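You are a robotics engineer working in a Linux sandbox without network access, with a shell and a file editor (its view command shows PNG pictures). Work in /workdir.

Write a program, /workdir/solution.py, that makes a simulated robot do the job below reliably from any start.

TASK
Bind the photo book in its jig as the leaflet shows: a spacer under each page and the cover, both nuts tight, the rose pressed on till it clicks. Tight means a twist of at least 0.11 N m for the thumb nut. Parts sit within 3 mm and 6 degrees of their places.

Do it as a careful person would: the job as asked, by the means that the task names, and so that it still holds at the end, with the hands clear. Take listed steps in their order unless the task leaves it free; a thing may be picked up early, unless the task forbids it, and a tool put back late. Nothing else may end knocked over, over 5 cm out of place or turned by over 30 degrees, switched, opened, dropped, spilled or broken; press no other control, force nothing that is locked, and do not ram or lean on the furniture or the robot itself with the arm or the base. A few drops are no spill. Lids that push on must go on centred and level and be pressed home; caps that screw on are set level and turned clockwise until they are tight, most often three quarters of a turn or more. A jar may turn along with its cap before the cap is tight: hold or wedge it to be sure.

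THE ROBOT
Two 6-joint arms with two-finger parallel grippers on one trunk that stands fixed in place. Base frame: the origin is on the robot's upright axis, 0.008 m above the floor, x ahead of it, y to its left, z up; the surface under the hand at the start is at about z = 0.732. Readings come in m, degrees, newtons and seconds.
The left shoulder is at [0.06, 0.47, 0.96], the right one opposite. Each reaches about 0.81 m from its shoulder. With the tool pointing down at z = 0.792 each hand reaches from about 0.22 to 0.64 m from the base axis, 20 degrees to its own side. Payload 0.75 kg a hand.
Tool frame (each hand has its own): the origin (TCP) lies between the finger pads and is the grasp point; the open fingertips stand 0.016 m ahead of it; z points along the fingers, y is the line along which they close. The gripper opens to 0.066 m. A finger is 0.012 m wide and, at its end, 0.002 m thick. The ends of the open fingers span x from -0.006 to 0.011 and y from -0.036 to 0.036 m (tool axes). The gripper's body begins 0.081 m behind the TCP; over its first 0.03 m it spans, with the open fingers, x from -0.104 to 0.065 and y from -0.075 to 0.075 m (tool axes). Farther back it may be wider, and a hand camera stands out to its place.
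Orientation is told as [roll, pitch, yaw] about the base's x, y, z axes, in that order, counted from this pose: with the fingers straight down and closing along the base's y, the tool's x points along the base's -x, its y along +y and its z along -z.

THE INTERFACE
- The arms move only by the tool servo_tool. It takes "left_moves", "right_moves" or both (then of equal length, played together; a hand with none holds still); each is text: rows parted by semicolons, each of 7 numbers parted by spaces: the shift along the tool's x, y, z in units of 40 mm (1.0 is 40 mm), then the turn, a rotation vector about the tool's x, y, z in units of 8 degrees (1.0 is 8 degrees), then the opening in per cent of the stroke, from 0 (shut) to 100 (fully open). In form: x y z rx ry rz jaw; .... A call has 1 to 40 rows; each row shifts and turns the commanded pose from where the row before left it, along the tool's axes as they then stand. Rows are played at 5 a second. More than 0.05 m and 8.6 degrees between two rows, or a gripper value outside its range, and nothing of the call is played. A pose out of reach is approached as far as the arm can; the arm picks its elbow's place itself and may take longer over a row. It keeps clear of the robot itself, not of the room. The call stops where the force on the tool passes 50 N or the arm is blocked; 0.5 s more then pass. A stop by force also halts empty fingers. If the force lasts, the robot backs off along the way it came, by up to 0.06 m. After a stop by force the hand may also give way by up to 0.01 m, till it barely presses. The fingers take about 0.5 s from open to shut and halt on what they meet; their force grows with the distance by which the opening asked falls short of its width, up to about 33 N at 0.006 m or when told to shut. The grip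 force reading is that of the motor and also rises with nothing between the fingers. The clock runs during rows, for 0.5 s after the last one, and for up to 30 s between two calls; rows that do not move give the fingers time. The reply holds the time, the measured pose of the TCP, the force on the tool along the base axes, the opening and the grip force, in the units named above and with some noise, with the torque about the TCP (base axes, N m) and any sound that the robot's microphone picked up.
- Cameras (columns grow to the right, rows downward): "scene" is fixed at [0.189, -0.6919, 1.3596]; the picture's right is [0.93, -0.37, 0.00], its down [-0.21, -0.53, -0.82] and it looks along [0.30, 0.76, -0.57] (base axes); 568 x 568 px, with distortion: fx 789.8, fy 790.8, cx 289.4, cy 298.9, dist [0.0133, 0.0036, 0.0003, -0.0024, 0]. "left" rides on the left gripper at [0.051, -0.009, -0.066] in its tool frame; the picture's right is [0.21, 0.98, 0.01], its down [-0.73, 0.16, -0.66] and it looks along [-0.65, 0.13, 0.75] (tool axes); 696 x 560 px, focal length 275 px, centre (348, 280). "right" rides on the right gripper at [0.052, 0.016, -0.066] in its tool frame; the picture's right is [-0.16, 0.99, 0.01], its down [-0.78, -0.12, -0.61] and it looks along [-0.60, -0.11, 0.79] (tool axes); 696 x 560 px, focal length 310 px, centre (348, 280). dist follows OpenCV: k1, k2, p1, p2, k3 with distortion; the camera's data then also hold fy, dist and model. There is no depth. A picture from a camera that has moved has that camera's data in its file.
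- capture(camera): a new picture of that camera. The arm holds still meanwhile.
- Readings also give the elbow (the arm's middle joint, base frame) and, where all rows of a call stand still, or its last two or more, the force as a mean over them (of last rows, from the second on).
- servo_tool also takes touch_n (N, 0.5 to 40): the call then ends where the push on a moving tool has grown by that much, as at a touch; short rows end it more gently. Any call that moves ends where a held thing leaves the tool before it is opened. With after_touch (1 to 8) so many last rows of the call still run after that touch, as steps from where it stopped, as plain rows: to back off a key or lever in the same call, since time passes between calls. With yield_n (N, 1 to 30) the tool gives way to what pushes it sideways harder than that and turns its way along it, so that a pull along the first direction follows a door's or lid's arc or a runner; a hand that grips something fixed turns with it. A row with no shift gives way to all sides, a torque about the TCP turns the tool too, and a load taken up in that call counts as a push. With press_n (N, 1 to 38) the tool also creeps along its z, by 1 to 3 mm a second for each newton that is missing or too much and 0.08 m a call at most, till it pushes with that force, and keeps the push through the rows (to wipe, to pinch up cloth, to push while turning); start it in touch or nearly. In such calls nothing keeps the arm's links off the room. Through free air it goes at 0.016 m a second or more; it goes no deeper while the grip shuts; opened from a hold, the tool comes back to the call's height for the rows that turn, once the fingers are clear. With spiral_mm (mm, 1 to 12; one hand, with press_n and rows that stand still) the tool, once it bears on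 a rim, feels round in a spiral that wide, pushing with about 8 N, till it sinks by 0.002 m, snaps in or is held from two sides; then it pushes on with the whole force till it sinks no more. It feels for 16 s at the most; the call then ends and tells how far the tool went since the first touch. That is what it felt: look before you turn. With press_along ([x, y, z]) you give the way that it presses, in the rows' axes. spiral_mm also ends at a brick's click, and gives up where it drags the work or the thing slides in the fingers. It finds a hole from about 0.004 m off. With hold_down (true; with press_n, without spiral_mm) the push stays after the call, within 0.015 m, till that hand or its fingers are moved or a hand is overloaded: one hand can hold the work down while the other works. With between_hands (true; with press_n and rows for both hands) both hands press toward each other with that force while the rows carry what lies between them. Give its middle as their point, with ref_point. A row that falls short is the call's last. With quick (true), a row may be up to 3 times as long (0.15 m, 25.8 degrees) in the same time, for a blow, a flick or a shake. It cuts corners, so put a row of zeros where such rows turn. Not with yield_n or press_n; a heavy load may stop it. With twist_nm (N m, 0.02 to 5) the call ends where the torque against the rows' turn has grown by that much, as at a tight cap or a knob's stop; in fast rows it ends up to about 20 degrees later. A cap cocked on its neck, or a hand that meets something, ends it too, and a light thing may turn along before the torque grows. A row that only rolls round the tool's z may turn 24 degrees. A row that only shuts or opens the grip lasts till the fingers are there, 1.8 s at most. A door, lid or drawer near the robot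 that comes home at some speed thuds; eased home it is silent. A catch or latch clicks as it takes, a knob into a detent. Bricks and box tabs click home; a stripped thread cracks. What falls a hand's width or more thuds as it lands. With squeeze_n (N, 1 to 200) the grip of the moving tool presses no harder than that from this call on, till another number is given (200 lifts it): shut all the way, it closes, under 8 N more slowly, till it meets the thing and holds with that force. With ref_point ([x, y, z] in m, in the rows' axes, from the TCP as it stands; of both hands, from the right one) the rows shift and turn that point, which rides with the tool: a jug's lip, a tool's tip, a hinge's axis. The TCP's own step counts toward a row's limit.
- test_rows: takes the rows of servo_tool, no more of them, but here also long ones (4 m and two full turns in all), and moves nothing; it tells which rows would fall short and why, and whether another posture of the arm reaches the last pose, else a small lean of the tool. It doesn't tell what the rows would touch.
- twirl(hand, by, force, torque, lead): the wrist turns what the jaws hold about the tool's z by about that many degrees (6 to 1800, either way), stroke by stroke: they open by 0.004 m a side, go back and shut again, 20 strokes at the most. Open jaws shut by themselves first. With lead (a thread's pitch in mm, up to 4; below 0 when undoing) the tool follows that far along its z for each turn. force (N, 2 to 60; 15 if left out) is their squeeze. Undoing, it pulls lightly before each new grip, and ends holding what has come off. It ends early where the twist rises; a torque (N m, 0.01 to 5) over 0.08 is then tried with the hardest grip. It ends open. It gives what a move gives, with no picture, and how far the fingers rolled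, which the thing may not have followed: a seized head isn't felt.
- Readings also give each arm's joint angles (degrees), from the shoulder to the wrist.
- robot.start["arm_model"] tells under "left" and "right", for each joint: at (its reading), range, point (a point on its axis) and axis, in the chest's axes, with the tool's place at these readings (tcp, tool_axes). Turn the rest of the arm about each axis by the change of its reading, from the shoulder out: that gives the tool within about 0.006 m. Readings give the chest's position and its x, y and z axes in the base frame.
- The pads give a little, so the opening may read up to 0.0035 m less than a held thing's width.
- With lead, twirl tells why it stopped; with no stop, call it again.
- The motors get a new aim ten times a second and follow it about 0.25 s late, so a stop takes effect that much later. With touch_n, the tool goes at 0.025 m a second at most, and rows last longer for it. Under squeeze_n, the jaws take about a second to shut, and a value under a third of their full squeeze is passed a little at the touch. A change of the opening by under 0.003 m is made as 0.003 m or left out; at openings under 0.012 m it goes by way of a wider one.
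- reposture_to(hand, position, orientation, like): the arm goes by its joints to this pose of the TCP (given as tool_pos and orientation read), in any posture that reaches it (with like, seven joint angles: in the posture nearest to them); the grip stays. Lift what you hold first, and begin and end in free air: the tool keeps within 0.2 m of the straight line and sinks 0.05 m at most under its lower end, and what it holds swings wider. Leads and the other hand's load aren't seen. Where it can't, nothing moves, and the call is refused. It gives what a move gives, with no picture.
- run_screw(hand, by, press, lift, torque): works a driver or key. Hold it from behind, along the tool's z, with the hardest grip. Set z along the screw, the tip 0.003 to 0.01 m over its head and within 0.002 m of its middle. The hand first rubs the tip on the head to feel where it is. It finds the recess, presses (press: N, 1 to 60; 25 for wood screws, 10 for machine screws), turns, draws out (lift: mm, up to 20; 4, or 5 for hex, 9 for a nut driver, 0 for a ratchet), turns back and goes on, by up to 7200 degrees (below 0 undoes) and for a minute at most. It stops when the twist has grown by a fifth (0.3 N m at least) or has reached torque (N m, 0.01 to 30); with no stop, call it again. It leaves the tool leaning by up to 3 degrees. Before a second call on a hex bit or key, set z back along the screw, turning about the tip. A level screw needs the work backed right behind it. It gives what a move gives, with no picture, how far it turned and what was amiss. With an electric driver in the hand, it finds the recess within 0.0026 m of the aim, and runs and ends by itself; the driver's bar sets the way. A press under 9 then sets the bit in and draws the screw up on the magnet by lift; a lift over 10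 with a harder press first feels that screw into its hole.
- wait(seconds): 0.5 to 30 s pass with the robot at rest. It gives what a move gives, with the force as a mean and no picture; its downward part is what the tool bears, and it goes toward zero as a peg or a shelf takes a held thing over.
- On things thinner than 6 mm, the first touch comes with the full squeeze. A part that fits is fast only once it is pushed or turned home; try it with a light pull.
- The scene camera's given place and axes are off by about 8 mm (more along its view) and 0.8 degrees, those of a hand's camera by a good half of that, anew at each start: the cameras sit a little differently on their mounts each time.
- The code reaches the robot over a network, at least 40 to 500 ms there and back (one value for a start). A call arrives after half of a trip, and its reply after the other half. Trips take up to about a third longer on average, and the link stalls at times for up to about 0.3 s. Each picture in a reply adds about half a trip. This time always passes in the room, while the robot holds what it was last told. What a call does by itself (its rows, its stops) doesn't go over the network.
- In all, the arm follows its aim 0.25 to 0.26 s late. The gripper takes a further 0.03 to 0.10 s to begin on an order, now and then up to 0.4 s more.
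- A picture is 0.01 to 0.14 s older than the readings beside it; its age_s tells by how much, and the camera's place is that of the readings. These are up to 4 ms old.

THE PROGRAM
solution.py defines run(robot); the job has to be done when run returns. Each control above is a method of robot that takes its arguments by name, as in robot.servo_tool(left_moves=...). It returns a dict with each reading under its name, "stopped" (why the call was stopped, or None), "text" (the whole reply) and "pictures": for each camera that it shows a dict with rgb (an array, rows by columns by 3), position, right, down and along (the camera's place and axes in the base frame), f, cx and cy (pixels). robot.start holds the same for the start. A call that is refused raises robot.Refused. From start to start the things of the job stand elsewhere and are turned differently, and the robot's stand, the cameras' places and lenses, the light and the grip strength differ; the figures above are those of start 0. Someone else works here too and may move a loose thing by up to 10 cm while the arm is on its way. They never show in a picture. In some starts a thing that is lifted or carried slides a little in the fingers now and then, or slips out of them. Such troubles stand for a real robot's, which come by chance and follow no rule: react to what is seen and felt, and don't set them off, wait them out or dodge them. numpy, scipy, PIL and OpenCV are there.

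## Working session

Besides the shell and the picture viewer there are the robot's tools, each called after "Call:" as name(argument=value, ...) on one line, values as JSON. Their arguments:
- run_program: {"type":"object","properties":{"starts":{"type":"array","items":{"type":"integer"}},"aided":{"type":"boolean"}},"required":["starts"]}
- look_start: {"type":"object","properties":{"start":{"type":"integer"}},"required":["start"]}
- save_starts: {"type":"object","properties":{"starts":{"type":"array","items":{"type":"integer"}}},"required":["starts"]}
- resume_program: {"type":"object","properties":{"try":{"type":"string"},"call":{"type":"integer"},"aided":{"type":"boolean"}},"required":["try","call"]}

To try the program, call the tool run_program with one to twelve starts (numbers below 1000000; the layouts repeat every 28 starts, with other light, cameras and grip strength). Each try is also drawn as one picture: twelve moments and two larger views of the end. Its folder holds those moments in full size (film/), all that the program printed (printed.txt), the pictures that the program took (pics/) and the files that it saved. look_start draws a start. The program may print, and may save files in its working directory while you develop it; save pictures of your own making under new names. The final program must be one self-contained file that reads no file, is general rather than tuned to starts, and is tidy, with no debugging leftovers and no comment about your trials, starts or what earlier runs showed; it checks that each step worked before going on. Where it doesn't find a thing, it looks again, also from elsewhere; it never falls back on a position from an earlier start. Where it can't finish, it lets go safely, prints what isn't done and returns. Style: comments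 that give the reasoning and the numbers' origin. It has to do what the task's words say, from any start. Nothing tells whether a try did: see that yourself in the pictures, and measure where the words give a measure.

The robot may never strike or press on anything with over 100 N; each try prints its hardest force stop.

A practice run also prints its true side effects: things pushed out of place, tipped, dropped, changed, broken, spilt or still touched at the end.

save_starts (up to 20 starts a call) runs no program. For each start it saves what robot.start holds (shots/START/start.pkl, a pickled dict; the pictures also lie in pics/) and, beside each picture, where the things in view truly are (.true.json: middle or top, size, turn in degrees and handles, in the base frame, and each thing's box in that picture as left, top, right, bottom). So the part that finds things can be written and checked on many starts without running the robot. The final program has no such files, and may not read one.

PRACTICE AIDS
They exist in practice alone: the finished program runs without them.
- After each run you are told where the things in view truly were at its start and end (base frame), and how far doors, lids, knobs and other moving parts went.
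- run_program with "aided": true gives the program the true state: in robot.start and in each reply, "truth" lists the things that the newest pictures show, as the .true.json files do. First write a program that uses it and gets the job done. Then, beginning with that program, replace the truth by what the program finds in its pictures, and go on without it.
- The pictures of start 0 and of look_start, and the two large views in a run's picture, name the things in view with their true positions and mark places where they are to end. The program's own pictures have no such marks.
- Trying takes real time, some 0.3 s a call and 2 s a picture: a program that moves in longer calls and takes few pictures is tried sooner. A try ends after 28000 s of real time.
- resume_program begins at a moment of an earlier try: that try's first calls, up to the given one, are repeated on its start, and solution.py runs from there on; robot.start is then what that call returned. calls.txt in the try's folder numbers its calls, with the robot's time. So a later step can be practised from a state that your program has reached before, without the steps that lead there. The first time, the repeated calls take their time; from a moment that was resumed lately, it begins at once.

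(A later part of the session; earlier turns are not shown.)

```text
truly, at the end (base frame, m): book page middle [0.53, 0.015, 0.763], turned -85.0 degrees; book page middle [0.53, 0.015, 0.77], turned -85.0 degrees; spacer strip middle [0.398, -0.092, 0.741], turned 1.0 degrees; book cover middle [0.441, 0.218, 0.754], turned 89.0 degrees; thumb nut middle [0.618, 0.038, 0.745], turned 130.0 degrees; rose button middle [0.48, -0.072, 0.747], turned 87.0 degrees; shop counter middle [0.335, 0.4, 0.755], turned -49.0 degrees; pink mailer left front ear middle [0.401, -0.417, 0.74], turned to -0.0 degrees (shut 90.0, open 0.0); dress form middle [0.355, 0.348, 0.755], turned -126.0 degrees; pink mailer front wall middle [0.423, -0.511, 0.74], turned to 0.0 degrees (shut 90.0, open 0.0); chimney middle [0.455, 0.451, 0.755], turned -63.0 degrees; rose pot middle [0.465, 0.375, 0.754], turned -58.0 degrees; pink mailer left outer wall middle [0.473, -0.386, 0.74], turned to -0.0 degrees (shut 90.0, open 0.0); rose pot middle [0.5, 0.443, 0.754], turned -145.0 degrees; pink mailer left wall top middle [0.465, -0.353, 0.74], turned to -0.0 degrees (shut 90.0, open 0.0); pink mailer middle [0.5, -0.491, 0.74], turned -76.0 degrees
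truly, parts that move: pink mailer left inner wall turns from 90 (shut) to 0 (open) degrees: -0 at the start, -0 to -0 on the way, -0 at the end; pink mailer left wall top turns from 90 (shut) to 0 (open) degrees: -0 at the start, -0 to -0 on the way, -0 at the end; pink mailer left front ear turns from 90 (shut) to 0 (open) degrees: -0 at the start, -0 to -0 on the way, -0 at the end; pink mailer front wall turns from 90 (shut) to 0 (open) degrees: 0 at the start, 0 to 0 on the way, 0 at the end; pink mailer left outer wall turns from 90 (shut) to 0 (open) degrees: -0 at the start, -0 to -0 on the way, -0 at the end
Looking again, since the fingers did not get down beside the part.
Looking again, since the part did not go on.
Looking again, since the part did not go on.
Looking again, since the fingers did not get down beside the part.
Looking again, since the fingers did not get down beside the part.
Looking again, since the fingers did not get down beside the part.
Looking again, since the fingers did not get down beside the part.
Looking again, since the fingers did not get down beside the part.
Looking again, since the fingers did not close on the part.
Looking again, since the fingers did not get down beside the part.
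Not done: spacer, cover, nut, nut, rose (7 tries at it failed).

start 38: the program ran to its end; ended at 2721 s after 1348 calls; force stops 0; side effects: none; picture: runs/033_start38/film.png
truly, at the start (base frame, m): spacer strip middle [0.374, -0.008, 0.739], turned 1.0 degrees; book page middle [0.563, 0.072, 0.744], turned 72.0 degrees; spacer strip middle [0.375, -0.054, 0.739], turned 1.0 degrees; book page middle [0.511, -0.308, 0.744], turned -105.0 degrees; spacer strip middle [0.384, -0.104, 0.738], turned -18.0 degrees; book page middle [0.422, -0.307, 0.744], turned -110.0 degrees; spacer strip middle [0.388, -0.15, 0.738], turned 12.0 degrees; book page middle [0.473, 0.098, 0.744], turned -109.0 degrees; spacer strip middle [0.384, -0.171, 0.738], turned 10.0 degrees; book cover middle [0.397, 0.127, 0.744], turned 77.0 degrees; thumb nut middle [0.608, -0.215, 0.736], turned 177.0 degrees; thumb nut middle [0.585, -0.102, 0.736], turned 20.0 degrees; rose button middle [0.609, -0.296, 0.738], turned 179.0 degrees; board rest middle [0.464, -0.308, 0.736], turned -96.0 degrees; board rest middle [0.328, -0.105, 0.735], turned -3.0 degrees; pink mailer left inner wall middle [0.456, -0.437, 0.732], turned to -0.0 degrees (shut 90.0, open 0.0)
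truly, at the end (base frame, m): book page middle [0.518, -0.118, 0.741], turned -96.0 degrees; book page middle [0.518, -0.118, 0.747], turned -96.0 degrees; book page middle [0.518, -0.118, 0.754], turned -96.0 degrees; book page middle [0.518, -0.118, 0.761], turned -96.0 degrees; book cover middle [0.518, -0.118, 0.769], turned -96.0 degrees; thumb nut middle [0.534, -0.156, 0.774], turned 113.0 degrees; thumb nut middle [0.541, -0.085, 0.774], turned -60.0 degrees; rose button middle [0.605, -0.295, 0.738], turned -176.0 degrees; pink mailer left front ear middle [0.348, -0.465, 0.732], turned to -0.0 degrees (shut 90.0, open 0.0); pink mailer front wall middle [0.297, -0.546, 0.732], turned to 0.0 degrees (shut 90.0, open 0.0); pink mailer left outer wall middle [0.421, -0.495, 0.732], turned to -0.0 degrees (shut 90.0, open 0.0); pink mailer left wall top middle [0.439, -0.466, 0.732], turned to -0.0 degrees (shut 90.0, open 0.0); pink mailer middle [0.364, -0.588, 0.732], turned -121.0 degrees; pink mailer left inner wall middle [0.456, -0.437, 0.732], turned to -0.0 degrees (shut 90.0, open 0.0); shop counter middle [0.418, 0.308, 0.746], turned -102.0 degrees; pink mailer right front ear middle [0.248, -0.629, 0.732], turned to -0.0 degrees (shut 90.0, open 0.0)
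truly, parts that move: pink mailer left inner wall turns from 90 (shut) to 0 (open) degrees: -0 at the start, -0 to -0 on the way, -0 at the end; pink mailer front wall turns from 90 (shut) to 0 (open) degrees: 0 at the start, 0 to 0 on the way, 0 at the end; pink mailer right front ear turns from 90 (shut) to 0 (open) degrees: -0 at the start, -0 to -0 on the way, -0 at the end; pink mailer left front ear turns from 90 (shut) to 0 (open) degrees: -0 at the start, -0 to -0 on the way, -0 at the end; pink mailer left wall top turns from 90 (shut) to 0 (open) degrees: -0 at the start, -0 to -0 on the way, -0 at the end; pink mailer left outer wall turns from 90 (shut) to 0 (open) degrees: -0 at the start, -0 to -0 on the way, -0 at the end
Looking again, since the part is no longer where it was.
Looking again, since the part cannot be made out in the fingers.
Looking again, since the part cannot be made out in the fingers.
Looking again, since the part cannot be made out in the fingers.
Looking again, since the part cannot be made out in the fingers.
Looking again, since the part cannot be made out in the fingers.
Looking again, since the part cannot be made out in the fingers.
Looking again, since the part cannot be made out in the fingers.
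Not done: rose (7 tries at it failed).

start 41: the program ran to its end; ended at 2264 s after 1104 calls; force stops 0; side effects: none; picture: runs/033_start41/film.png
truly, at the start (base frame, m): spacer strip middle [0.264, 0.041, 0.752], turned -10.0 degrees; book page middle [0.222, 0.186, 0.752], turned -99.0 degrees; spacer strip middle [0.265, -0.011, 0.752], turned 9.0 degrees; book page middle [0.3, 0.174, 0.752], turned 84.0 degrees; spacer strip middle [0.262, -0.057, 0.752], turned -16.0 degrees; book page middle [0.296, -0.274, 0.753], turned 115.0 degrees; spacer strip middle [0.252, -0.093, 0.75], turned 0.0 degrees; book page middle [0.384, -0.248, 0.753], turned 95.0 degrees; spacer strip middle [0.253, -0.144, 0.747], turned -1.0 degrees; book cover middle [0.389, 0.157, 0.753], turned 67.0 degrees; thumb nut middle [0.513, 0.003, 0.745], turned -11.0 degrees; thumb nut middle [0.524, -0.131, 0.745], turned 80.0 degrees; rose button middle [0.348, -0.111, 0.747], turned -11.0 degrees; board rest middle [0.283, -0.027, 0.744], turned 1.0 degrees; book back board middle [0.413, -0.047, 0.762], turned -87.0 degrees; board rest middle [0.342, -0.26, 0.744], turned -80.0 degrees
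truly, at the end (base frame, m): book page middle [0.413, -0.046, 0.749], turned -87.0 degrees; book page middle [0.413, -0.046, 0.756], turned -87.0 degrees; book page middle [0.413, -0.046, 0.762], turned -87.0 degrees; book page middle [0.413, -0.046, 0.769], turned -87.0 degrees; book cover middle [0.413, -0.046, 0.776], turned -87.0 degrees; thumb nut middle [0.431, -0.01, 0.781], turned -120.0 degrees; thumb nut middle [0.434, -0.08, 0.781], turned -161.0 degrees; rose button middle [0.406, -0.046, 0.783], turned -98.0 degrees; chimney middle [0.334, 0.391, 0.754], turned -59.0 degrees; shop counter middle [0.257, 0.377, 0.756], turned -64.0 degrees; pink mailer left front ear middle [0.262, -0.415, 0.74], turned to -0.0 degrees (shut 90.0, open 0.0); pink mailer left outer wall middle [0.341, -0.417, 0.74], turned to -0.0 degrees (shut 90.0, open 0.0); shop base middle [0.318, 0.519, 0.746], turned -94.0 degrees; pink mailer front wall middle [0.243, -0.51, 0.74], turned to 0.0 degrees (shut 90.0, open 0.0); pink mailer middle [0.321, -0.524, 0.74], turned -100.0 degrees; pink mailer left wall top middle [0.347, -0.384, 0.74], turned to -0.0 degrees (shut 90.0, open 0.0)
truly, parts that move: pink mailer left inner wall turns from 90 (shut) to 0 (open) degrees: -0 at the start, -0 to -0 on the way, -0 at the end; pink mailer left front ear turns from 90 (shut) to 0 (open) degrees: -0 at the start, -0 to -0 on the way, -0 at the end; pink mailer left outer wall turns from 90 (shut) to 0 (open) degrees: -0 at the start, -0 to -0 on the way, -0 at the end; pink mailer left wall top turns from 90 (shut) to 0 (open) degrees: -0 at the start, -0 to -0 on the way, -0 at the end; pink mailer front wall turns from 90 (shut) to 0 (open) degrees: 0 at the start, 0 to 0 on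 the way, 0 at the end
Looking again, since the pink part does not sit in its place.
Looking again, since the fingers did not get down beside the part.
The book is bound: both nuts are tight and the rose has clicked.

start 43: the program ran to its end; ended at 1922 s after 1003 calls; force stops 0; side effects: none; picture: runs/033_start43/film.png
truly, at the start (base frame, m): spacer strip middle [0.291, -0.018, 0.745], turned -2.0 degrees; book page middle [0.321, 0.107, 0.745], turned -85.0 degrees; spacer strip middle [0.31, -0.064, 0.745], turned 28.0 degrees; book page middle [0.398, 0.105, 0.745], turned 100.0 degrees; spacer strip middle [0.304, -0.099, 0.745], turned 12.0 degrees; book page middle [0.478, 0.094, 0.745], turned -88.0 degrees; spacer strip middle [0.318, -0.126, 0.745], turned 17.0 degrees; book page middle [0.372, -0.299, 0.745], turned -95.0 degrees; spacer strip middle [0.323, -0.16, 0.745], turned 11.0 degrees; book cover middle [0.291, -0.287, 0.746], turned -93.0 degrees; thumb nut middle [0.482, -0.21, 0.738], turned 150.0 degrees; thumb nut middle [0.589, -0.199, 0.738], turned -84.0 degrees; rose button middle [0.573, -0.053, 0.74], turned -97.0 degrees; board rest middle [0.398, 0.102, 0.737], turned -93.0 degrees; board rest middle [0.327, -0.295, 0.737], turned -102.0 degrees; board rest middle [0.309, -0.094, 0.737], turned 10.0 degrees
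truly, at the end (base frame, m): book page middle [0.455, -0.107, 0.742], turned -95.0 degrees; book page middle [0.455, -0.107, 0.749], turned -95.0 degrees; spacer strip middle [0.474, -0.108, 0.757], turned -96.0 degrees; book page middle [0.455, -0.106, 0.755], turned -96.0 degrees; book page middle [0.456, -0.106, 0.762], turned -96.0 degrees; spacer strip middle [0.474, -0.108, 0.763], turned -96.0 degrees; book cover middle [0.456, -0.106, 0.769], turned -95.0 degrees; thumb nut middle [0.478, -0.074, 0.774], turned 90.0 degrees; rose button middle [0.448, -0.105, 0.776], turned -67.0 degrees; pink mailer left inner wall middle [0.242, -0.448, 0.733], turned to -0.0 degrees (shut 90.0, open 0.0); pink mailer left wall top middle [0.248, -0.481, 0.733], turned to -0.0 degrees (shut 90.0, open 0.0); pink mailer left back ear middle [0.334, -0.512, 0.733], turned to 0.0 degrees (shut 90.0, open 0.0); pink mailer left outer wall middle [0.255, -0.514, 0.733], turned to -0.0 degrees (shut 90.0, open 0.0); pink mailer left lid wing middle [0.413, -0.504, 0.733], turned to 0.0 degrees (shut 90.0, open 0.0); pink mailer left front ear middle [0.18, -0.541, 0.733], turned to -0.0 degrees (shut 90.0, open 0.0); board rest middle [0.326, -0.295, 0.737], turned -102.0 degrees
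truly, parts that move: pink mailer left inner wall turns from 90 (shut) to 0 (open) degrees: -0 at the start, -0 to -0 on the way, -0 at the end; pink mailer left wall top turns from 90 (shut) to 0 (open) degrees: -0 at the start, -0 to -0 on the way, -0 at the end; pink mailer left back ear turns from 90 (shut) to 0 (open) degrees: 0 at the start, 0 to 0 on the way, 0 at the end; pink mailer left outer wall turns from 90 (shut) to 0 (open) degrees: -0 at the start, -0 to -0 on the way, -0 at the end; pink mailer left lid wing turns from 90 (shut) to 0 (open) degrees: 0 at the start, 0 to 0 on the way, 0 at the end; pink mailer left front ear turns from 90 (shut) to 0 (open) degrees: -0 at the start, -0 to -0 on the way, -0 at the end
Looking again, since the book does not lie as it did.
Looking again, since the book does not lie as it did.
The book is bound: both nuts are tight and the rose has clicked.

start 60: the program ran to its end; ended at 1792 s after 792 calls; force stops 4, the hardest at 55 N; side effects: none; picture: runs/033_start60/film.png
truly, at the start (base frame, m): spacer strip middle [0.308, 0.045, 0.745], turned 1.0 degrees; book page middle [0.523, 0.164, 0.746], turned -97.0 degrees; spacer strip middle [0.322, 0.013, 0.745], turned 10.0 degrees; book page middle [0.324, -0.237, 0.747], turned -89.0 degrees; spacer strip middle [0.308, -0.063, 0.745], turned -2.0 degrees; book page middle [0.427, 0.182, 0.746], turned 83.0 degrees; spacer strip middle [0.313, -0.102, 0.745], turned 2.0 degrees; book page middle [0.338, 0.197, 0.746], turned -110.0 degrees; spacer strip middle [0.311, -0.144, 0.745], turned 21.0 degrees; book cover middle [0.424, -0.217, 0.747], turned 83.0 degrees; thumb nut middle [0.24, -0.212, 0.739], turned -65.0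 degrees; thumb nut middle [0.503, -0.09, 0.739], turned 144.0 degrees; rose button middle [0.553, -0.118, 0.741], turned -178.0 degrees; board rest middle [0.31, -0.042, 0.738], turned 1.0 degrees; book back board middle [0.437, -0.03, 0.756], turned -88.0 degrees; board rest middle [0.372, -0.222, 0.738], turned -75.0 degrees
truly, at the end (base frame, m): spacer strip middle [0.483, -0.031, 0.744], turned 88.0 degrees; book page middle [0.463, -0.031, 0.749], turned -92.0 degrees; spacer strip middle [0.483, -0.031, 0.75], turned 88.0 degrees; book page middle [0.464, -0.031, 0.756], turned -91.0 degrees; spacer strip middle [0.309, -0.068, 0.745], turned -2.0 degrees; book page middle [0.463, -0.031, 0.762], turned -91.0 degrees; spacer strip middle [0.483, -0.031, 0.764], turned -91.0 degrees; book page middle [0.338, 0.197, 0.746], turned -110.0 degrees; spacer strip middle [0.483, -0.031, 0.757], turned -91.0 degrees; book cover middle [0.424, -0.217, 0.747], turned 83.0 degrees; thumb nut middle [0.24, -0.212, 0.739], turned -65.0 degrees; thumb nut middle [0.503, -0.09, 0.739], turned 144.0 degrees; rose button middle [0.553, -0.118, 0.741], turned -178.0 degrees; pink mailer left wall top middle [0.312, -0.447, 0.734], turned to -0.0 degrees (shut 90.0, open 0.0); pink mailer left inner wall middle [0.302, -0.416, 0.734], turned to -0.0 degrees (shut 90.0, open 0.0); pink mailer left outer wall middle [0.322, -0.48, 0.734], turned to -0.0 degrees (shut 90.0, open 0.0)
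truly, parts that move: pink mailer left wall top turns from 90 (shut) to 0 (open) degrees: -0 at the start, -0 to -0 on the way, -0 at the end; pink mailer left inner wall turns from 90 (shut) to 0 (open) degrees: -0 at the start, -0 to -0 on the way, -0 at the end; pink mailer left outer wall turns from 90 (shut) to 0 (open) degrees: -0 at the start, -0 to -0 on the way, -0 at the end
Looking again, since the fingers did not get down beside the part.
Looking again, since the fingers did not get down beside the part.
Looking again, since the fingers did not get down beside the part.
Looking again, since the left arm stopped short: stopped in row 2 (left hand): the force on the tool passed its limit at 50 N (the readings are from after the stop); the commanded pose is now the measured one.
Looking again, since the left arm stopped short: stopped in row 8 (left hand): the force on the tool passed its limit at 55 N (the readings are from after the stop); the commanded pose is now the measured one.
Looking again, since the left arm stopped short: stopped in row 3 (left hand): the force on the tool passed its limit at 50 N (the readings are from after the stop); the commanded pose is now the measured one.
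Looking again, since the left arm stopped short: stopped in row 3 (left hand): the force on the tool passed its limit at 53 N (the readings are from after the stop); the commanded pose is now the measured one.
Looking again, since the fingers did not get down beside the part.
Not done: green, spacer, cover, nut, nut, rose (7 tries at it failed).

start 36: the program ran to its end; ended at 2669 s after 1669 calls; force stops 0; side effects: none; picture: runs/033_start36/film.png
truly, at the start (base frame, m): spacer strip middle [0.366, 0.087, 0.749], turned 14.0 degrees; book page middle [0.542, 0.183, 0.751], turned -104.0 degrees; spacer strip middle [0.391, 0.042, 0.749], turned 12.0 degrees; book page middle [0.46, -0.232, 0.752], turned 108.0 degrees; spacer strip middle [0.386, 0.02, 0.749], turned 10.0 degrees; book page middle [0.536, -0.206, 0.752], turned 109.0 degrees; spacer strip middle [0.404, -0.04, 0.749], turned 19.0 degrees; book page middle [0.372, 0.19, 0.751], turned -83.0 degrees; spacer strip middle [0.411, -0.093, 0.749], turned 14.0 degrees; book cover middle [0.463, 0.193, 0.751], turned -105.0 degrees; thumb nut middle [0.593, -0.067, 0.744], turned 102.0 degrees; thumb nut middle [0.561, 0.101, 0.744], turned 85.0 degrees; rose button middle [0.312, -0.071, 0.745], turned -142.0 degrees; board rest middle [0.391, -0.016, 0.743], turned 0.0 degrees; board rest middle [0.457, 0.191, 0.743], turned -92.0 degrees; board rest middle [0.501, -0.217, 0.743], turned -75.0 degrees
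truly, at the end (base frame, m): book page middle [0.535, 0.006, 0.748], turned -89.0 degrees; book page middle [0.535, 0.006, 0.754], turned -88.0 degrees; spacer strip middle [0.553, 0.005, 0.769], turned -88.0 degrees; book page middle [0.534, 0.006, 0.761], turned -88.0 degrees; book page middle [0.534, 0.005, 0.767], turned -88.0 degrees; book cover middle [0.534, 0.005, 0.774], turned -89.0 degrees; thumb nut middle [0.554, -0.028, 0.779], turned -165.0 degrees; thumb nut middle [0.552, 0.039, 0.779], turned -128.0 degrees; rose button middle [0.526, 0.005, 0.781], turned -50.0 degrees; pink mailer left front ear middle [0.35, -0.415, 0.739], turned to -0.0 degrees (shut 90.0, open 0.0); pink mailer front wall middle [0.344, -0.511, 0.739], turned to 0.0 degrees (shut 90.0, open 0.0); shop counter middle [0.405, 0.379, 0.755], turned -77.0 degrees; pink mailer left outer wall middle [0.429, -0.406, 0.739], turned to -0.0 degrees (shut 90.0, open 0.0); pink mailer middle [0.423, -0.515, 0.739], turned -93.0 degrees; chimney middle [0.457, 0.423, 0.754], turned -89.0 degrees; pink mailer left wall top middle [0.431, -0.372, 0.739], turned to -0.0 degrees (shut 90.0, open 0.0)
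truly, parts that move: pink mailer left inner wall turns from 90 (shut) to 0 (open) degrees: -0 at the start, -0 to -0 on the way, -0 at the end; pink mailer left front ear turns from 90 (shut) to 0 (open) degrees: -0 at the start, -0 to -0 on the way, -0 at the end; pink mailer left outer wall turns from 90 (shut) to 0 (open) degrees: -0 at the start, -0 to -0 on the way, -0 at the end; pink mailer left wall top turns from 90 (shut) to 0 (open) degrees: -0 at the start, -0 to -0 on the way, -0 at the end; pink mailer front wall turns from 90 (shut) to 0 (open) degrees: 0 at the start, 0 to 0 on the way, 0 at the end
Looking again, since the left arm stopped short: stopped in row 9 (left hand): the held thing left the tool; the commanded pose is now the measured one.
The book is bound: both nuts are tight and the rose has clicked.

start 40: the program ran to its end; ended at 2465 s after 1339 calls; force stops 0; side effects: none; picture: runs/033_start40/film.png
truly, at the start (base frame, m): spacer strip middle [0.388, 0.135, 0.758], turned -15.0 degrees; book page middle [0.458, -0.137, 0.761], turned 92.0 degrees; spacer strip middle [0.372, 0.105, 0.759], turned -18.0 degrees; book page middle [0.511, 0.238, 0.761], turned 102.0 degrees; spacer strip middle [0.361, 0.073, 0.759], turned -10.0 degrees; book page middle [0.363, -0.14, 0.761], turned -99.0 degrees; spacer strip middle [0.362, 0.023, 0.759], turned -11.0 degrees; book page middle [0.418, 0.226, 0.761], turned -65.0 degrees; spacer strip middle [0.349, -0.018, 0.759], turned -8.0 degrees; book cover middle [0.592, 0.25, 0.762], turned -85.0 degrees; thumb nut middle [0.535, -0.072, 0.753], turned 70.0 degrees; thumb nut middle [0.587, -0.051, 0.753], turned 23.0 degrees; rose button middle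 [0.562, -0.143, 0.755], turned 85.0 degrees; board rest middle [0.348, 0.061, 0.752], turned -9.0 degrees; board rest middle [0.414, -0.141, 0.752], turned -90.0 degrees; board rest middle [0.514, 0.239, 0.752], turned -85.0 degrees
truly, at the end (base frame, m): book page middle [0.51, 0.049, 0.757], turned -89.0 degrees; book page middle [0.51, 0.05, 0.764], turned -89.0 degrees; book page middle [0.51, 0.049, 0.77], turned -88.0 degrees; book page middle [0.51, 0.048, 0.777], turned -88.0 degrees; book cover middle [0.51, 0.048, 0.784], turned -88.0 degrees; thumb nut middle [0.53, 0.015, 0.789], turned -179.0 degrees; thumb nut middle [0.528, 0.084, 0.789], turned 118.0 degrees; rose button middle [0.502, 0.048, 0.791], turned 172.0 degrees; pink mailer front wall middle [0.326, -0.453, 0.749], turned to 0.0 degrees (shut 90.0, open 0.0); dress form middle [0.356, 0.418, 0.763], turned -65.0 degrees; shop counter middle [0.401, 0.44, 0.763], turned -75.0 degrees; pink mailer right front ear middle [0.318, -0.549, 0.749], turned to -0.0 degrees (shut 90.0, open 0.0); pink mailer left front ear middle [0.337, -0.358, 0.749], turned to -0.0 degrees (shut 90.0, open 0.0); pink mailer middle [0.405, -0.461, 0.749], turned -96.0 degrees; chimney middle [0.448, 0.483, 0.764], turned -78.0 degrees; rose pot middle [0.456, 0.418, 0.763], turned -46.0 degrees
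truly, parts that move: pink mailer left inner wall turns from 90 (shut) to 0 (open) degrees: -0 at the start, -0 to -0 on the way, -0 at the end; pink mailer left wall top turns from 90 (shut) to 0 (open) degrees: -0 at the start, -0 to -0 on the way, -0 at the end; pink mailer left outer wall turns from 90 (shut) to 0 (open) degrees: -0 at the start, -0 to -0 on the way, -0 at the end; pink mailer left front ear turns from 90 (shut) to 0 (open) degrees: -0 at the start, -0 to -0 on the way, -0 at the end; pink mailer front wall turns from 90 (shut) to 0 (open) degrees: 0 at the start, 0 to 0 on the way, 0 at the end; pink mailer right front ear turns from 90 (shut) to 0 (open) degrees: -0 at the start, -0 to -0 on the way, -0 at the end
Looking again, since the fingers did not get down beside the part.
Looking again, since a pose is out of the right arm's reach.
The book is bound: both nuts are tight and the rose has clicked.

start 30: the program ran to its end; ended at 1386 s after 849 calls; force stops 0; side effects: none; picture: runs/033_start30/film.png
truly, at the start (base frame, m): spacer strip middle [0.345, 0.153, 0.761], turned 8.0 degrees; book page middle [0.372, 0.276, 0.763], turned -98.0 degrees; spacer strip middle [0.349, 0.126, 0.761], turned 17.0 degrees; book page middle [0.498, -0.132, 0.763], turned -76.0 degrees; spacer strip middle [0.365, 0.074, 0.761], turned -3.0 degrees; book page middle [0.461, 0.256, 0.763], turned -114.0 degrees; spacer strip middle [0.36, 0.03, 0.761], turned -4.0 degrees; book page middle [0.341, -0.194, 0.763], turned 114.0 degrees; spacer strip middle [0.373, -0.039, 0.76], turned 8.0 degrees; book cover middle [0.421, -0.155, 0.763], turned -71.0 degrees; thumb nut middle [0.578, 0.014, 0.755], turned 68.0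 degrees; thumb nut middle [0.575, -0.077, 0.755], turned 86.0 degrees; rose button middle [0.597, 0.146, 0.757], turned 83.0 degrees; board rest middle [0.344, 0.043, 0.754], turned 1.0 degrees; board rest middle [0.414, 0.265, 0.754], turned 80.0 degrees; book back board middle [0.495, 0.042, 0.772], turned -90.0 degrees
truly, at the end (base frame, m): book page middle [0.495, 0.043, 0.766], turned -91.0 degrees; book cover middle [0.495, 0.043, 0.787], turned -90.0 degrees; thumb nut middle [0.514, 0.007, 0.791], turned -79.0 degrees; thumb nut middle [0.621, -0.01, 0.755], turned 86.0 degrees; shop counter middle [0.372, 0.447, 0.764], turned -92.0 degrees; pink mailer front wall middle [0.293, -0.456, 0.75], turned to 0.0 degrees (shut 90.0, open 0.0); dress form middle [0.363, 0.38, 0.765], turned -56.0 degrees; pink mailer middle [0.372, -0.461, 0.75], turned -94.0 degrees; pink mailer left front ear middle [0.301, -0.36, 0.75], turned to -0.0 degrees (shut 90.0, open 0.0); chimney middle [0.433, 0.453, 0.766], turned -122.0 degrees; pink mailer right front ear middle [0.288, -0.552, 0.75], turned to -0.0 degrees (shut 90.0, open 0.0); rose pot middle [0.439, 0.402, 0.763], turned -92.0 degrees; pink mailer left outer wall middle [0.379, -0.352, 0.75], turned to -0.0 degrees (shut 90.0, open 0.0); pink mailer right outer wall middle [0.365, -0.57, 0.75], turned to -0.0 degrees (shut 90.0, open 0.0); pink mailer back wall middle [0.452, -0.466, 0.75], turned to -0.0 degrees (shut 90.0, open 0.0); pink mailer left wall top middle [0.381, -0.318, 0.75], turned to -0.0 degrees (shut 90.0, open 0.0)
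truly, parts that move: pink mailer left inner wall turns from 90 (shut) to 0 (open) degrees: -0 at the start, -0 to -0 on the way, -0 at the end; pink mailer left wall top turns from 90 (shut) to 0 (open) degrees: -0 at the start, -0 to -0 on the way, -0 at the end; pink mailer front wall turns from 90 (shut) to 0 (open) degrees: 0 at the start, 0 to 0 on the way, 0 at the end; pink mailer left front ear turns from 90 (shut) to 0 (open) degrees: -0 at the start, -0 to -0 on the way, -0 at the end; pink mailer left lid wing turns from 90 (shut) to 0 (open) degrees: 0 at the start, 0 to 0 on the way, 0 at the end; pink mailer right front ear turns from 90 (shut) to 0 (open) degrees: -0 at the start, -0 to -0 on the way, -0 at the end; pink mailer left outer wall turns from 90 (shut) to 0 (open) degrees: -0 at the start, -0 to -0 on the way, -0 at the end; pink mailer right outer wall turns from 90 (shut) to 0 (open) degrees: -0 at the start, -0 to -0 on the way, -0 at the end
Looking again, since the part is no longer where it was.
Looking again, since no hand can take the nut part as it seems to lie.
Looking again, since no hand can take the nut part as it seems to lie.
Looking again, since no hand can take the nut part as it seems to lie.
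Looking again, since no hand can take the nut part as it seems to lie.
Looking again, since no hand can take the nut part as it seems to lie.
Looking again, since no hand can take the nut part as it seems to lie.
Looking again, since no hand can take the nut part as it seems to lie.
Not done: nut, rose (7 tries at it failed).

start 28: the program ran to its end; ended at 1931 s after 1222 calls; force stops 0; side effects: none; picture: runs/033_start28/film.png
truly, at the start (base frame, m): spacer strip middle [0.301, 0.062, 0.733], turned 2.0 degrees; book page middle [0.51, -0.247, 0.745], turned 68.0 degrees; spacer strip middle [0.308, -0.004, 0.744], turned -2.0 degrees; book page middle [0.31, 0.158, 0.744], turned 93.0 degrees; spacer strip middle [0.306, -0.039, 0.744], turned 10.0 degrees; book page middle [0.402, 0.159, 0.744], turned -105.0 degrees; spacer strip middle [0.303, -0.063, 0.744], turned 1.0 degrees; book page middle [0.44, -0.195, 0.745], turned 86.0 degrees; spacer strip middle [0.316, -0.11, 0.744], turned 16.0 degrees; book cover middle [0.508, 0.168, 0.742], turned -8.0 degrees; thumb nut middle [0.596, -0.052, 0.737], turned -133.0 degrees; thumb nut middle [0.621, -0.22, 0.737], turned -175.0 degrees; rose button middle [0.574, -0.007, 0.739], turned -81.0 degrees; board rest middle [0.402, 0.159, 0.736], turned -89.0 degrees; dress form middle [0.313, 0.256, 0.747], turned -33.0 degrees; board rest middle [0.315, -0.059, 0.737], turned 6.0 degrees
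truly, at the end (base frame, m): book page middle [0.479, -0.033, 0.741], turned -85.0 degrees; book page middle [0.478, -0.033, 0.748], turned -85.0 degrees; book page middle [0.479, -0.033, 0.754], turned -85.0 degrees; book page middle [0.479, -0.033, 0.761], turned -85.0 degrees; book cover middle [0.479, -0.033, 0.768], turned -85.0 degrees; thumb nut middle [0.495, 0.002, 0.772], turned -60.0 degrees; thumb nut middle [0.5, -0.065, 0.772], turned -47.0 degrees; rose button middle [0.471, -0.033, 0.774], turned -42.0 degrees; shop base middle [0.325, 0.516, 0.739], turned -85.0 degrees; shop counter middle [0.295, 0.355, 0.747], turned -59.0 degrees; pink mailer left front ear middle [0.309, -0.411, 0.733], turned to -0.0 degrees (shut 90.0, open 0.0); pink mailer front wall middle [0.309, -0.507, 0.733], turned to 0.0 degrees (shut 90.0, open 0.0); chimney middle [0.419, 0.402, 0.748], turned -111.0 degrees; pink mailer left outer wall middle [0.387, -0.397, 0.733], turned to -0.0 degrees (shut 90.0, open 0.0); pink mailer middle [0.388, -0.506, 0.733], turned -89.0 degrees; pink mailer left wall top middle [0.386, -0.363, 0.733], turned to -0.0 degrees (shut 90.0, open 0.0)
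truly, parts that move: pink mailer left inner wall turns from 90 (shut) to 0 (open) degrees: -0 at the start, -0 to -0 on the way, -0 at the end; pink mailer left front ear turns from 90 (shut) to 0 (open) degrees: -0 at the start, -0 to -0 on the way, -0 at the end; pink mailer front wall turns from 90 (shut) to 0 (open) degrees: 0 at the start, 0 to 0 on the way, 0 at the end; pink mailer left outer wall turns from 90 (shut) to 0 (open) degrees: -0 at the start, -0 to -0 on the way, -0 at the end; pink mailer left lid wing turns from 90 (shut) to 0 (open) degrees: 0 at the start, 0 to 0 on the way, 0 at the end; pink mailer left wall top turns from 90 (shut) to 0 (open) degrees: -0 at the start, -0 to -0 on the way, -0 at the end
Looking again, since the fingers did not get down beside the part.
Looking again, since the fingers did not get down beside the part.
Looking again, since the fingers did not get down beside the part.
The book is bound: both nuts are tight and the rose has clicked.
```

```bash
cd /workdir && ls && wc -l src/*.py && ls runs | tail -15
```

```text
__pycache__
an12.py
build.sh
cal
cal.lock
cal18.py
cal5.pkl
chk.py
dev.py
dist.py
e10.py
e11.py
e3.py
e4.py
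e5.py
e6.py
e7.py
e8.py
e9.py
ed.py
exp2.py
exp2r.py
fake.py
fing.py
fitk.py
h.py
hy.py
hy2.py
hy3.py
hy4.py
inj.py
jigpx.py
kf.py
kf2.py
kin.py
lag.py
log.pkl
meas.py
mem.txt
mkstate.py
mont.py
o1
o2
pics
replay.py
res.py
runs
sfm.py
shots
simarm.py
sm.py
solution.py
src
src_bak21
src_bak31
src_bak32
st7.py
start0
state2.pkl
stiff.py
t.py
t2.py
t3.py
t4.py
t5.py
t6.py
t7.py
t8.py
t9.py
th.py
top.py
tq.py
tr.py
tw.py
v
   181 src/a_kin.py
   168 src/b_view.py
   133 src/c_fit.py
   263 src/d_arm.py
    46 src/e_survey.py
    52 src/f_parts.py
   172 src/g_seek.py
   400 src/h_plan.py
   367 src/i_hand.py
    47 src/j_leaf.py
   210 src/k_job.py
  2039 total
032_start45
032_start6
032_start9
033_start1
033_start10
033_start13
033_start16
033_start28
033_start30
033_start36
033_start38
033_start40
033_start41
033_start43
033_start60
```

```bash
cd /workdir && cat src/k_job.py
```

```text
# --------------------------------------------------------------------------------- job

class Job:
    """Takes the steps in order, and after any trouble looks how things stand and tries again."""

    def __init__(self, robot):
        self.arms = [Arm(robot, side) for side in ("right", "left")]
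        self.bench, self.hands = None, {}
        self.dice = np.random.default_rng(0)

    def persist(self, step, *about, tries=7):
        for _ in range(tries):
            try:
                return step(*about)
            except (Trouble, np.linalg.LinAlgError) as trouble:
                print(f"Looking again, since {trouble}.")
                log('  TROUBLE',step.__name__,trouble) #DBG
                self.recover()
        raise Trouble(f"{tries} tries at it failed")

    def recover(self):
        """Gets both hands empty and aloft; what one still holds goes back where it came from."""
        for hand in self.hands.values():
            for remedy in (hand.release, hand.rise, hand.put_back) * 2:
                try:
                    remedy()
                except Trouble as trouble:
                    print(f"Also, {trouble}.")
                    log('  ALSO',trouble) #DBG

    def use(self, arm):
        for other in self.arms:
            if other is not arm:
                park(other)
        return self.hands[arm]

    def get_bearings(self):
        """Calibrates the arms, finds the parts, and returns the pages' order."""
        views = survey(self.arms, self.dice)
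        self.bench = Bench(views, calibrate([arm.chain for arm in self.arms], views))
        self.hands = {arm: Hand(arm, self.bench) for arm in self.arms}
        for arm in self.arms[::-1]:
            self.use(arm)
            views.append(look_at_leaflet(arm, self.bench))
        keep(self,views) #DBG
        order, plane = read_leaflet(views, self.bench)
        for arm in self.arms:
            arm.leaflet = plane
        return order

    def look_round(self, spot):
        """Close pictures of a spot from several sides, by the nearer arm."""
        arm = min(self.arms, key=lambda a: norm(a.chain.shoulder - spot))
        self.use(arm)
        arm.jaw = STROKE
        views = []
        for dx, dy, yaw in ((-0.05, 0, -20), (0, 0.05, -90), (0.03, -0.02, -130), (-0.02, -0.05, -70)):
            x, y = spot[:2] + [dx, dy * arm.sign] + self.dice.normal(size=2) * 0.01
            views.append(look_at(arm, x, y, yaw, 25, 0.17 + self.bench.table - TABLE_GUESS, self.bench.book[0, 3] + 0.07))
        for v in views: snap(v,'round') #DBG
        return views

    def search(self, name):
        """The loose parts of that name. A lost one is sought where it was, then over the whole bench."""
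        bench = self.bench

        def parts():
            return [p for p in bench.loose if p.name == name]

        def seek(views):
            for height in {12, bench.height + 12}:      # on a rest or the mat, or fallen on the book
                bench.update(views, kind_of(name), height * MM, [p.T for p in parts()])

        for part in parts():
            if part.lost:
                seek(self.inspect() if bench.on_book(part) else self.look_round(part.T[:3, 3]))
        bench.loose = [p for p in bench.loose if not (p.lost and p.name == name)]
        if not parts():
            seek(survey(self.arms, self.dice))
        return parts()

    def inspect(self):
        """Pictures of the book from several sides. If they show it out of its jig, it is first put back."""
        bench, board = self.bench, self.bench.board
        in_book = pose(UP * sum(THICKNESS[p.kind] for p in bench.bound[1:bench.bound.index(board) + 1]) * bench.mm)
        for _ in range(4):
            views = self.look_round(board.T[:3, 3])
            of_board = deepcopy(views)
            for view in of_board:
                bench.hide_all_above(board, view)
            fit = refit(of_board, board.kind, board.T, bench.scale, [3, 3, 2, 2, 2, 6])
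            log('  inspect',gap(board.T,fit.T)/U,'q%.2f'%fit.quality,'seat',gap(bench.seat,fit.T@inv(in_book))/U) #DBG
            if fit.quality < LEAST_QUALITY[board.kind]:
                return views            # a loose part covers it
            board.T = bench.book @ in_book
            bench.shift_book(fit.T @ inv(in_book))
            if bench.book_seated():
                bench.shift_book(levelled(bench.book))
                return views
            move = Move(bench, self.arms, board, bench.seat @ in_book, self.dice)
            log('  RESEAT cost %.1f'%move.cost) #DBG
            if move.cost >= NEVER:
                return views            # a loose part is in the way
            hand = self.use(move.arm)
            hand.pick(board, move.grip)
            hand.put_down(move.to, measure=False)
        raise Trouble("the book does not go back into its jig")

    def clear_ground(self, stack):
        """Fetches a nut or the rose from behind the jig, where the stack would later bar the way."""
        future = self.bench.with_stack(stack)
        for name in ROUND:
            for part in self.search(name):
                if Move(future, self.arms, part, future.place(name), self.dice).cost > AWKWARD:
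                    move = Move(self.bench, self.arms, part, future.place(name), self.dice, must_stop=True)
                    if move.cost < NEVER:
                        self.carry_out(move)

    def loosen(self, name, cost):
        """Shoves a flat part of that name, if that promises more than a move at this cost."""
        def best(parts):
            plans = [(Shove if name == "spacer" else Drag)(self.bench, self.arms, p) for p in parts]
            return min((plan for plan in plans if plan.cost < min(cost, NEVER)), key=lambda plan: plan.cost, default=None)

        if name in ROUND or cost < AWKWARD or not best(self.search(name)):
            return False
        for part in self.search(name):
            part.lost = True            # they may have shifted as their neighbours were taken
        if plan := best(self.search(name)):
            log('shove',name,plan.arm.side,'cost %.1f'%plan.cost,plan.part.leans,plan.part.T[:3,3]/MM,plan.shift/MM) #DBG
            plan.part.shoves += 1
            hand = self.use(plan.arm)
            (hand.shove if name == "spacer" else hand.drag)(plan)
        return True

    def mount(self, name):
        """Brings a part to its place on the book, putting it down on the way if need be."""
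        bench = self.bench
        for _ in range(6):
            parts = self.search(name)
            for part in filter(bench.in_place, parts):
                bench.bind(part)
                return part
            if not parts:
                raise Trouble(f"no {name} part is to be seen")
            # A book that has left its jig can only be put back once nothing lies on it.
            move = min((Move(bench, self.arms, p, bench.place(p.kind), self.dice, bench.on_book(p) and not bench.book_seated())
                        for p in list(filter(bench.on_book, parts)) or parts), key=lambda m: m.cost)
            if self.loosen(name, move.cost):
                continue
            if move.cost >= NEVER:
                move.part.lost = True
                raise Trouble(f"no hand can take the {name} part as it seems to lie")
            self.carry_out(move)
        raise Trouble(f"the {name} part does not sit in its place")

    def carry_out(self, move):
        log(move.part.name,move.arm.side,'cost %.1f'%move.cost,'STOP'*move.stop,move.part.T[:3,3]/MM,'tilt %.0f'%(180-lean(move.grip)/DEG),'u %.0f'%(move.grip[0,3]/MM),'t',move.arm.reply['t']) #DBG
        hand = self.use(move.arm)
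        if not move.stop and not (self.bench.book_seated() and hand.see_book(hand.look_over_posts(move.to @ move.twin @ move.grip))):
            self.inspect()
            self.use(move.arm)
        move.part.mishaps += 1
        hand.pick(move.part, move.grip)
        hand.hold = hand.hold @ inv(move.twin)
        if move.stop:
            hand.put_down(move.to)
            move.part.mishaps = 0
        else:
            hand.thread()

    def tighten(self, nut):
        self.inspect()
        stroke = Stroke(self.bench, self.arms, nut)
        log('tighten',stroke.arm.side,'tilt %.0f'%(180-lean(stroke.grip)/DEG),'span %.0f'%((stroke.first-stroke.last)/DEG),'t',stroke.arm.reply['t']) #DBG
        twist = self.use(stroke.arm).turn_nut(nut, stroke)
        log('  twist %.3f proud %.2f'%(twist,self.bench.proud(nut)/MM)) #DBG
        if twist < TIGHT + TWIST_DOUBT or self.bench.proud(nut) > 2 * MM:
            raise Trouble("the nut is not tight on the cover")

    def press(self, rose):
        arm = min(self.arms, key=lambda a: norm(a.T[:3, 3] - rose.T[:3, 3]))
        self.use(arm).press_rose(rose)
        log('  rose proud %.2f'%(self.bench.proud(rose)/MM)) #DBG
        if "snap" not in arm.heard:
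            raise Trouble("the rose has not clicked")


def run(robot):
    job, todo = Job(robot), ["the whole book"]
    try:
        order = job.persist(job.get_bearings, tries=3)
        todo = [name for board in order + ["cover"] for name in ("spacer", board)] + ["nut", "nut", "rose"]
        job.persist(job.clear_ground, todo[:-2])
        while todo:
            save(job,todo) #DBG
            part = job.persist(job.mount, todo[0])
            if part.kind in ROUND:
                job.persist(job.tighten if part.kind == "nut" else job.press, part, tries=4)
            todo.pop(0)
        job.persist(job.inspect)
        print("The book is bound: both nuts are tight and the rose has clicked.")
    except Trouble as trouble:
        print(f"Not done: {', '.join(todo)} ({trouble}).")
    for arm in job.arms:
        try:
            park(arm)
        except Trouble as trouble:
            print(f"Not parked: {trouble}.")
```

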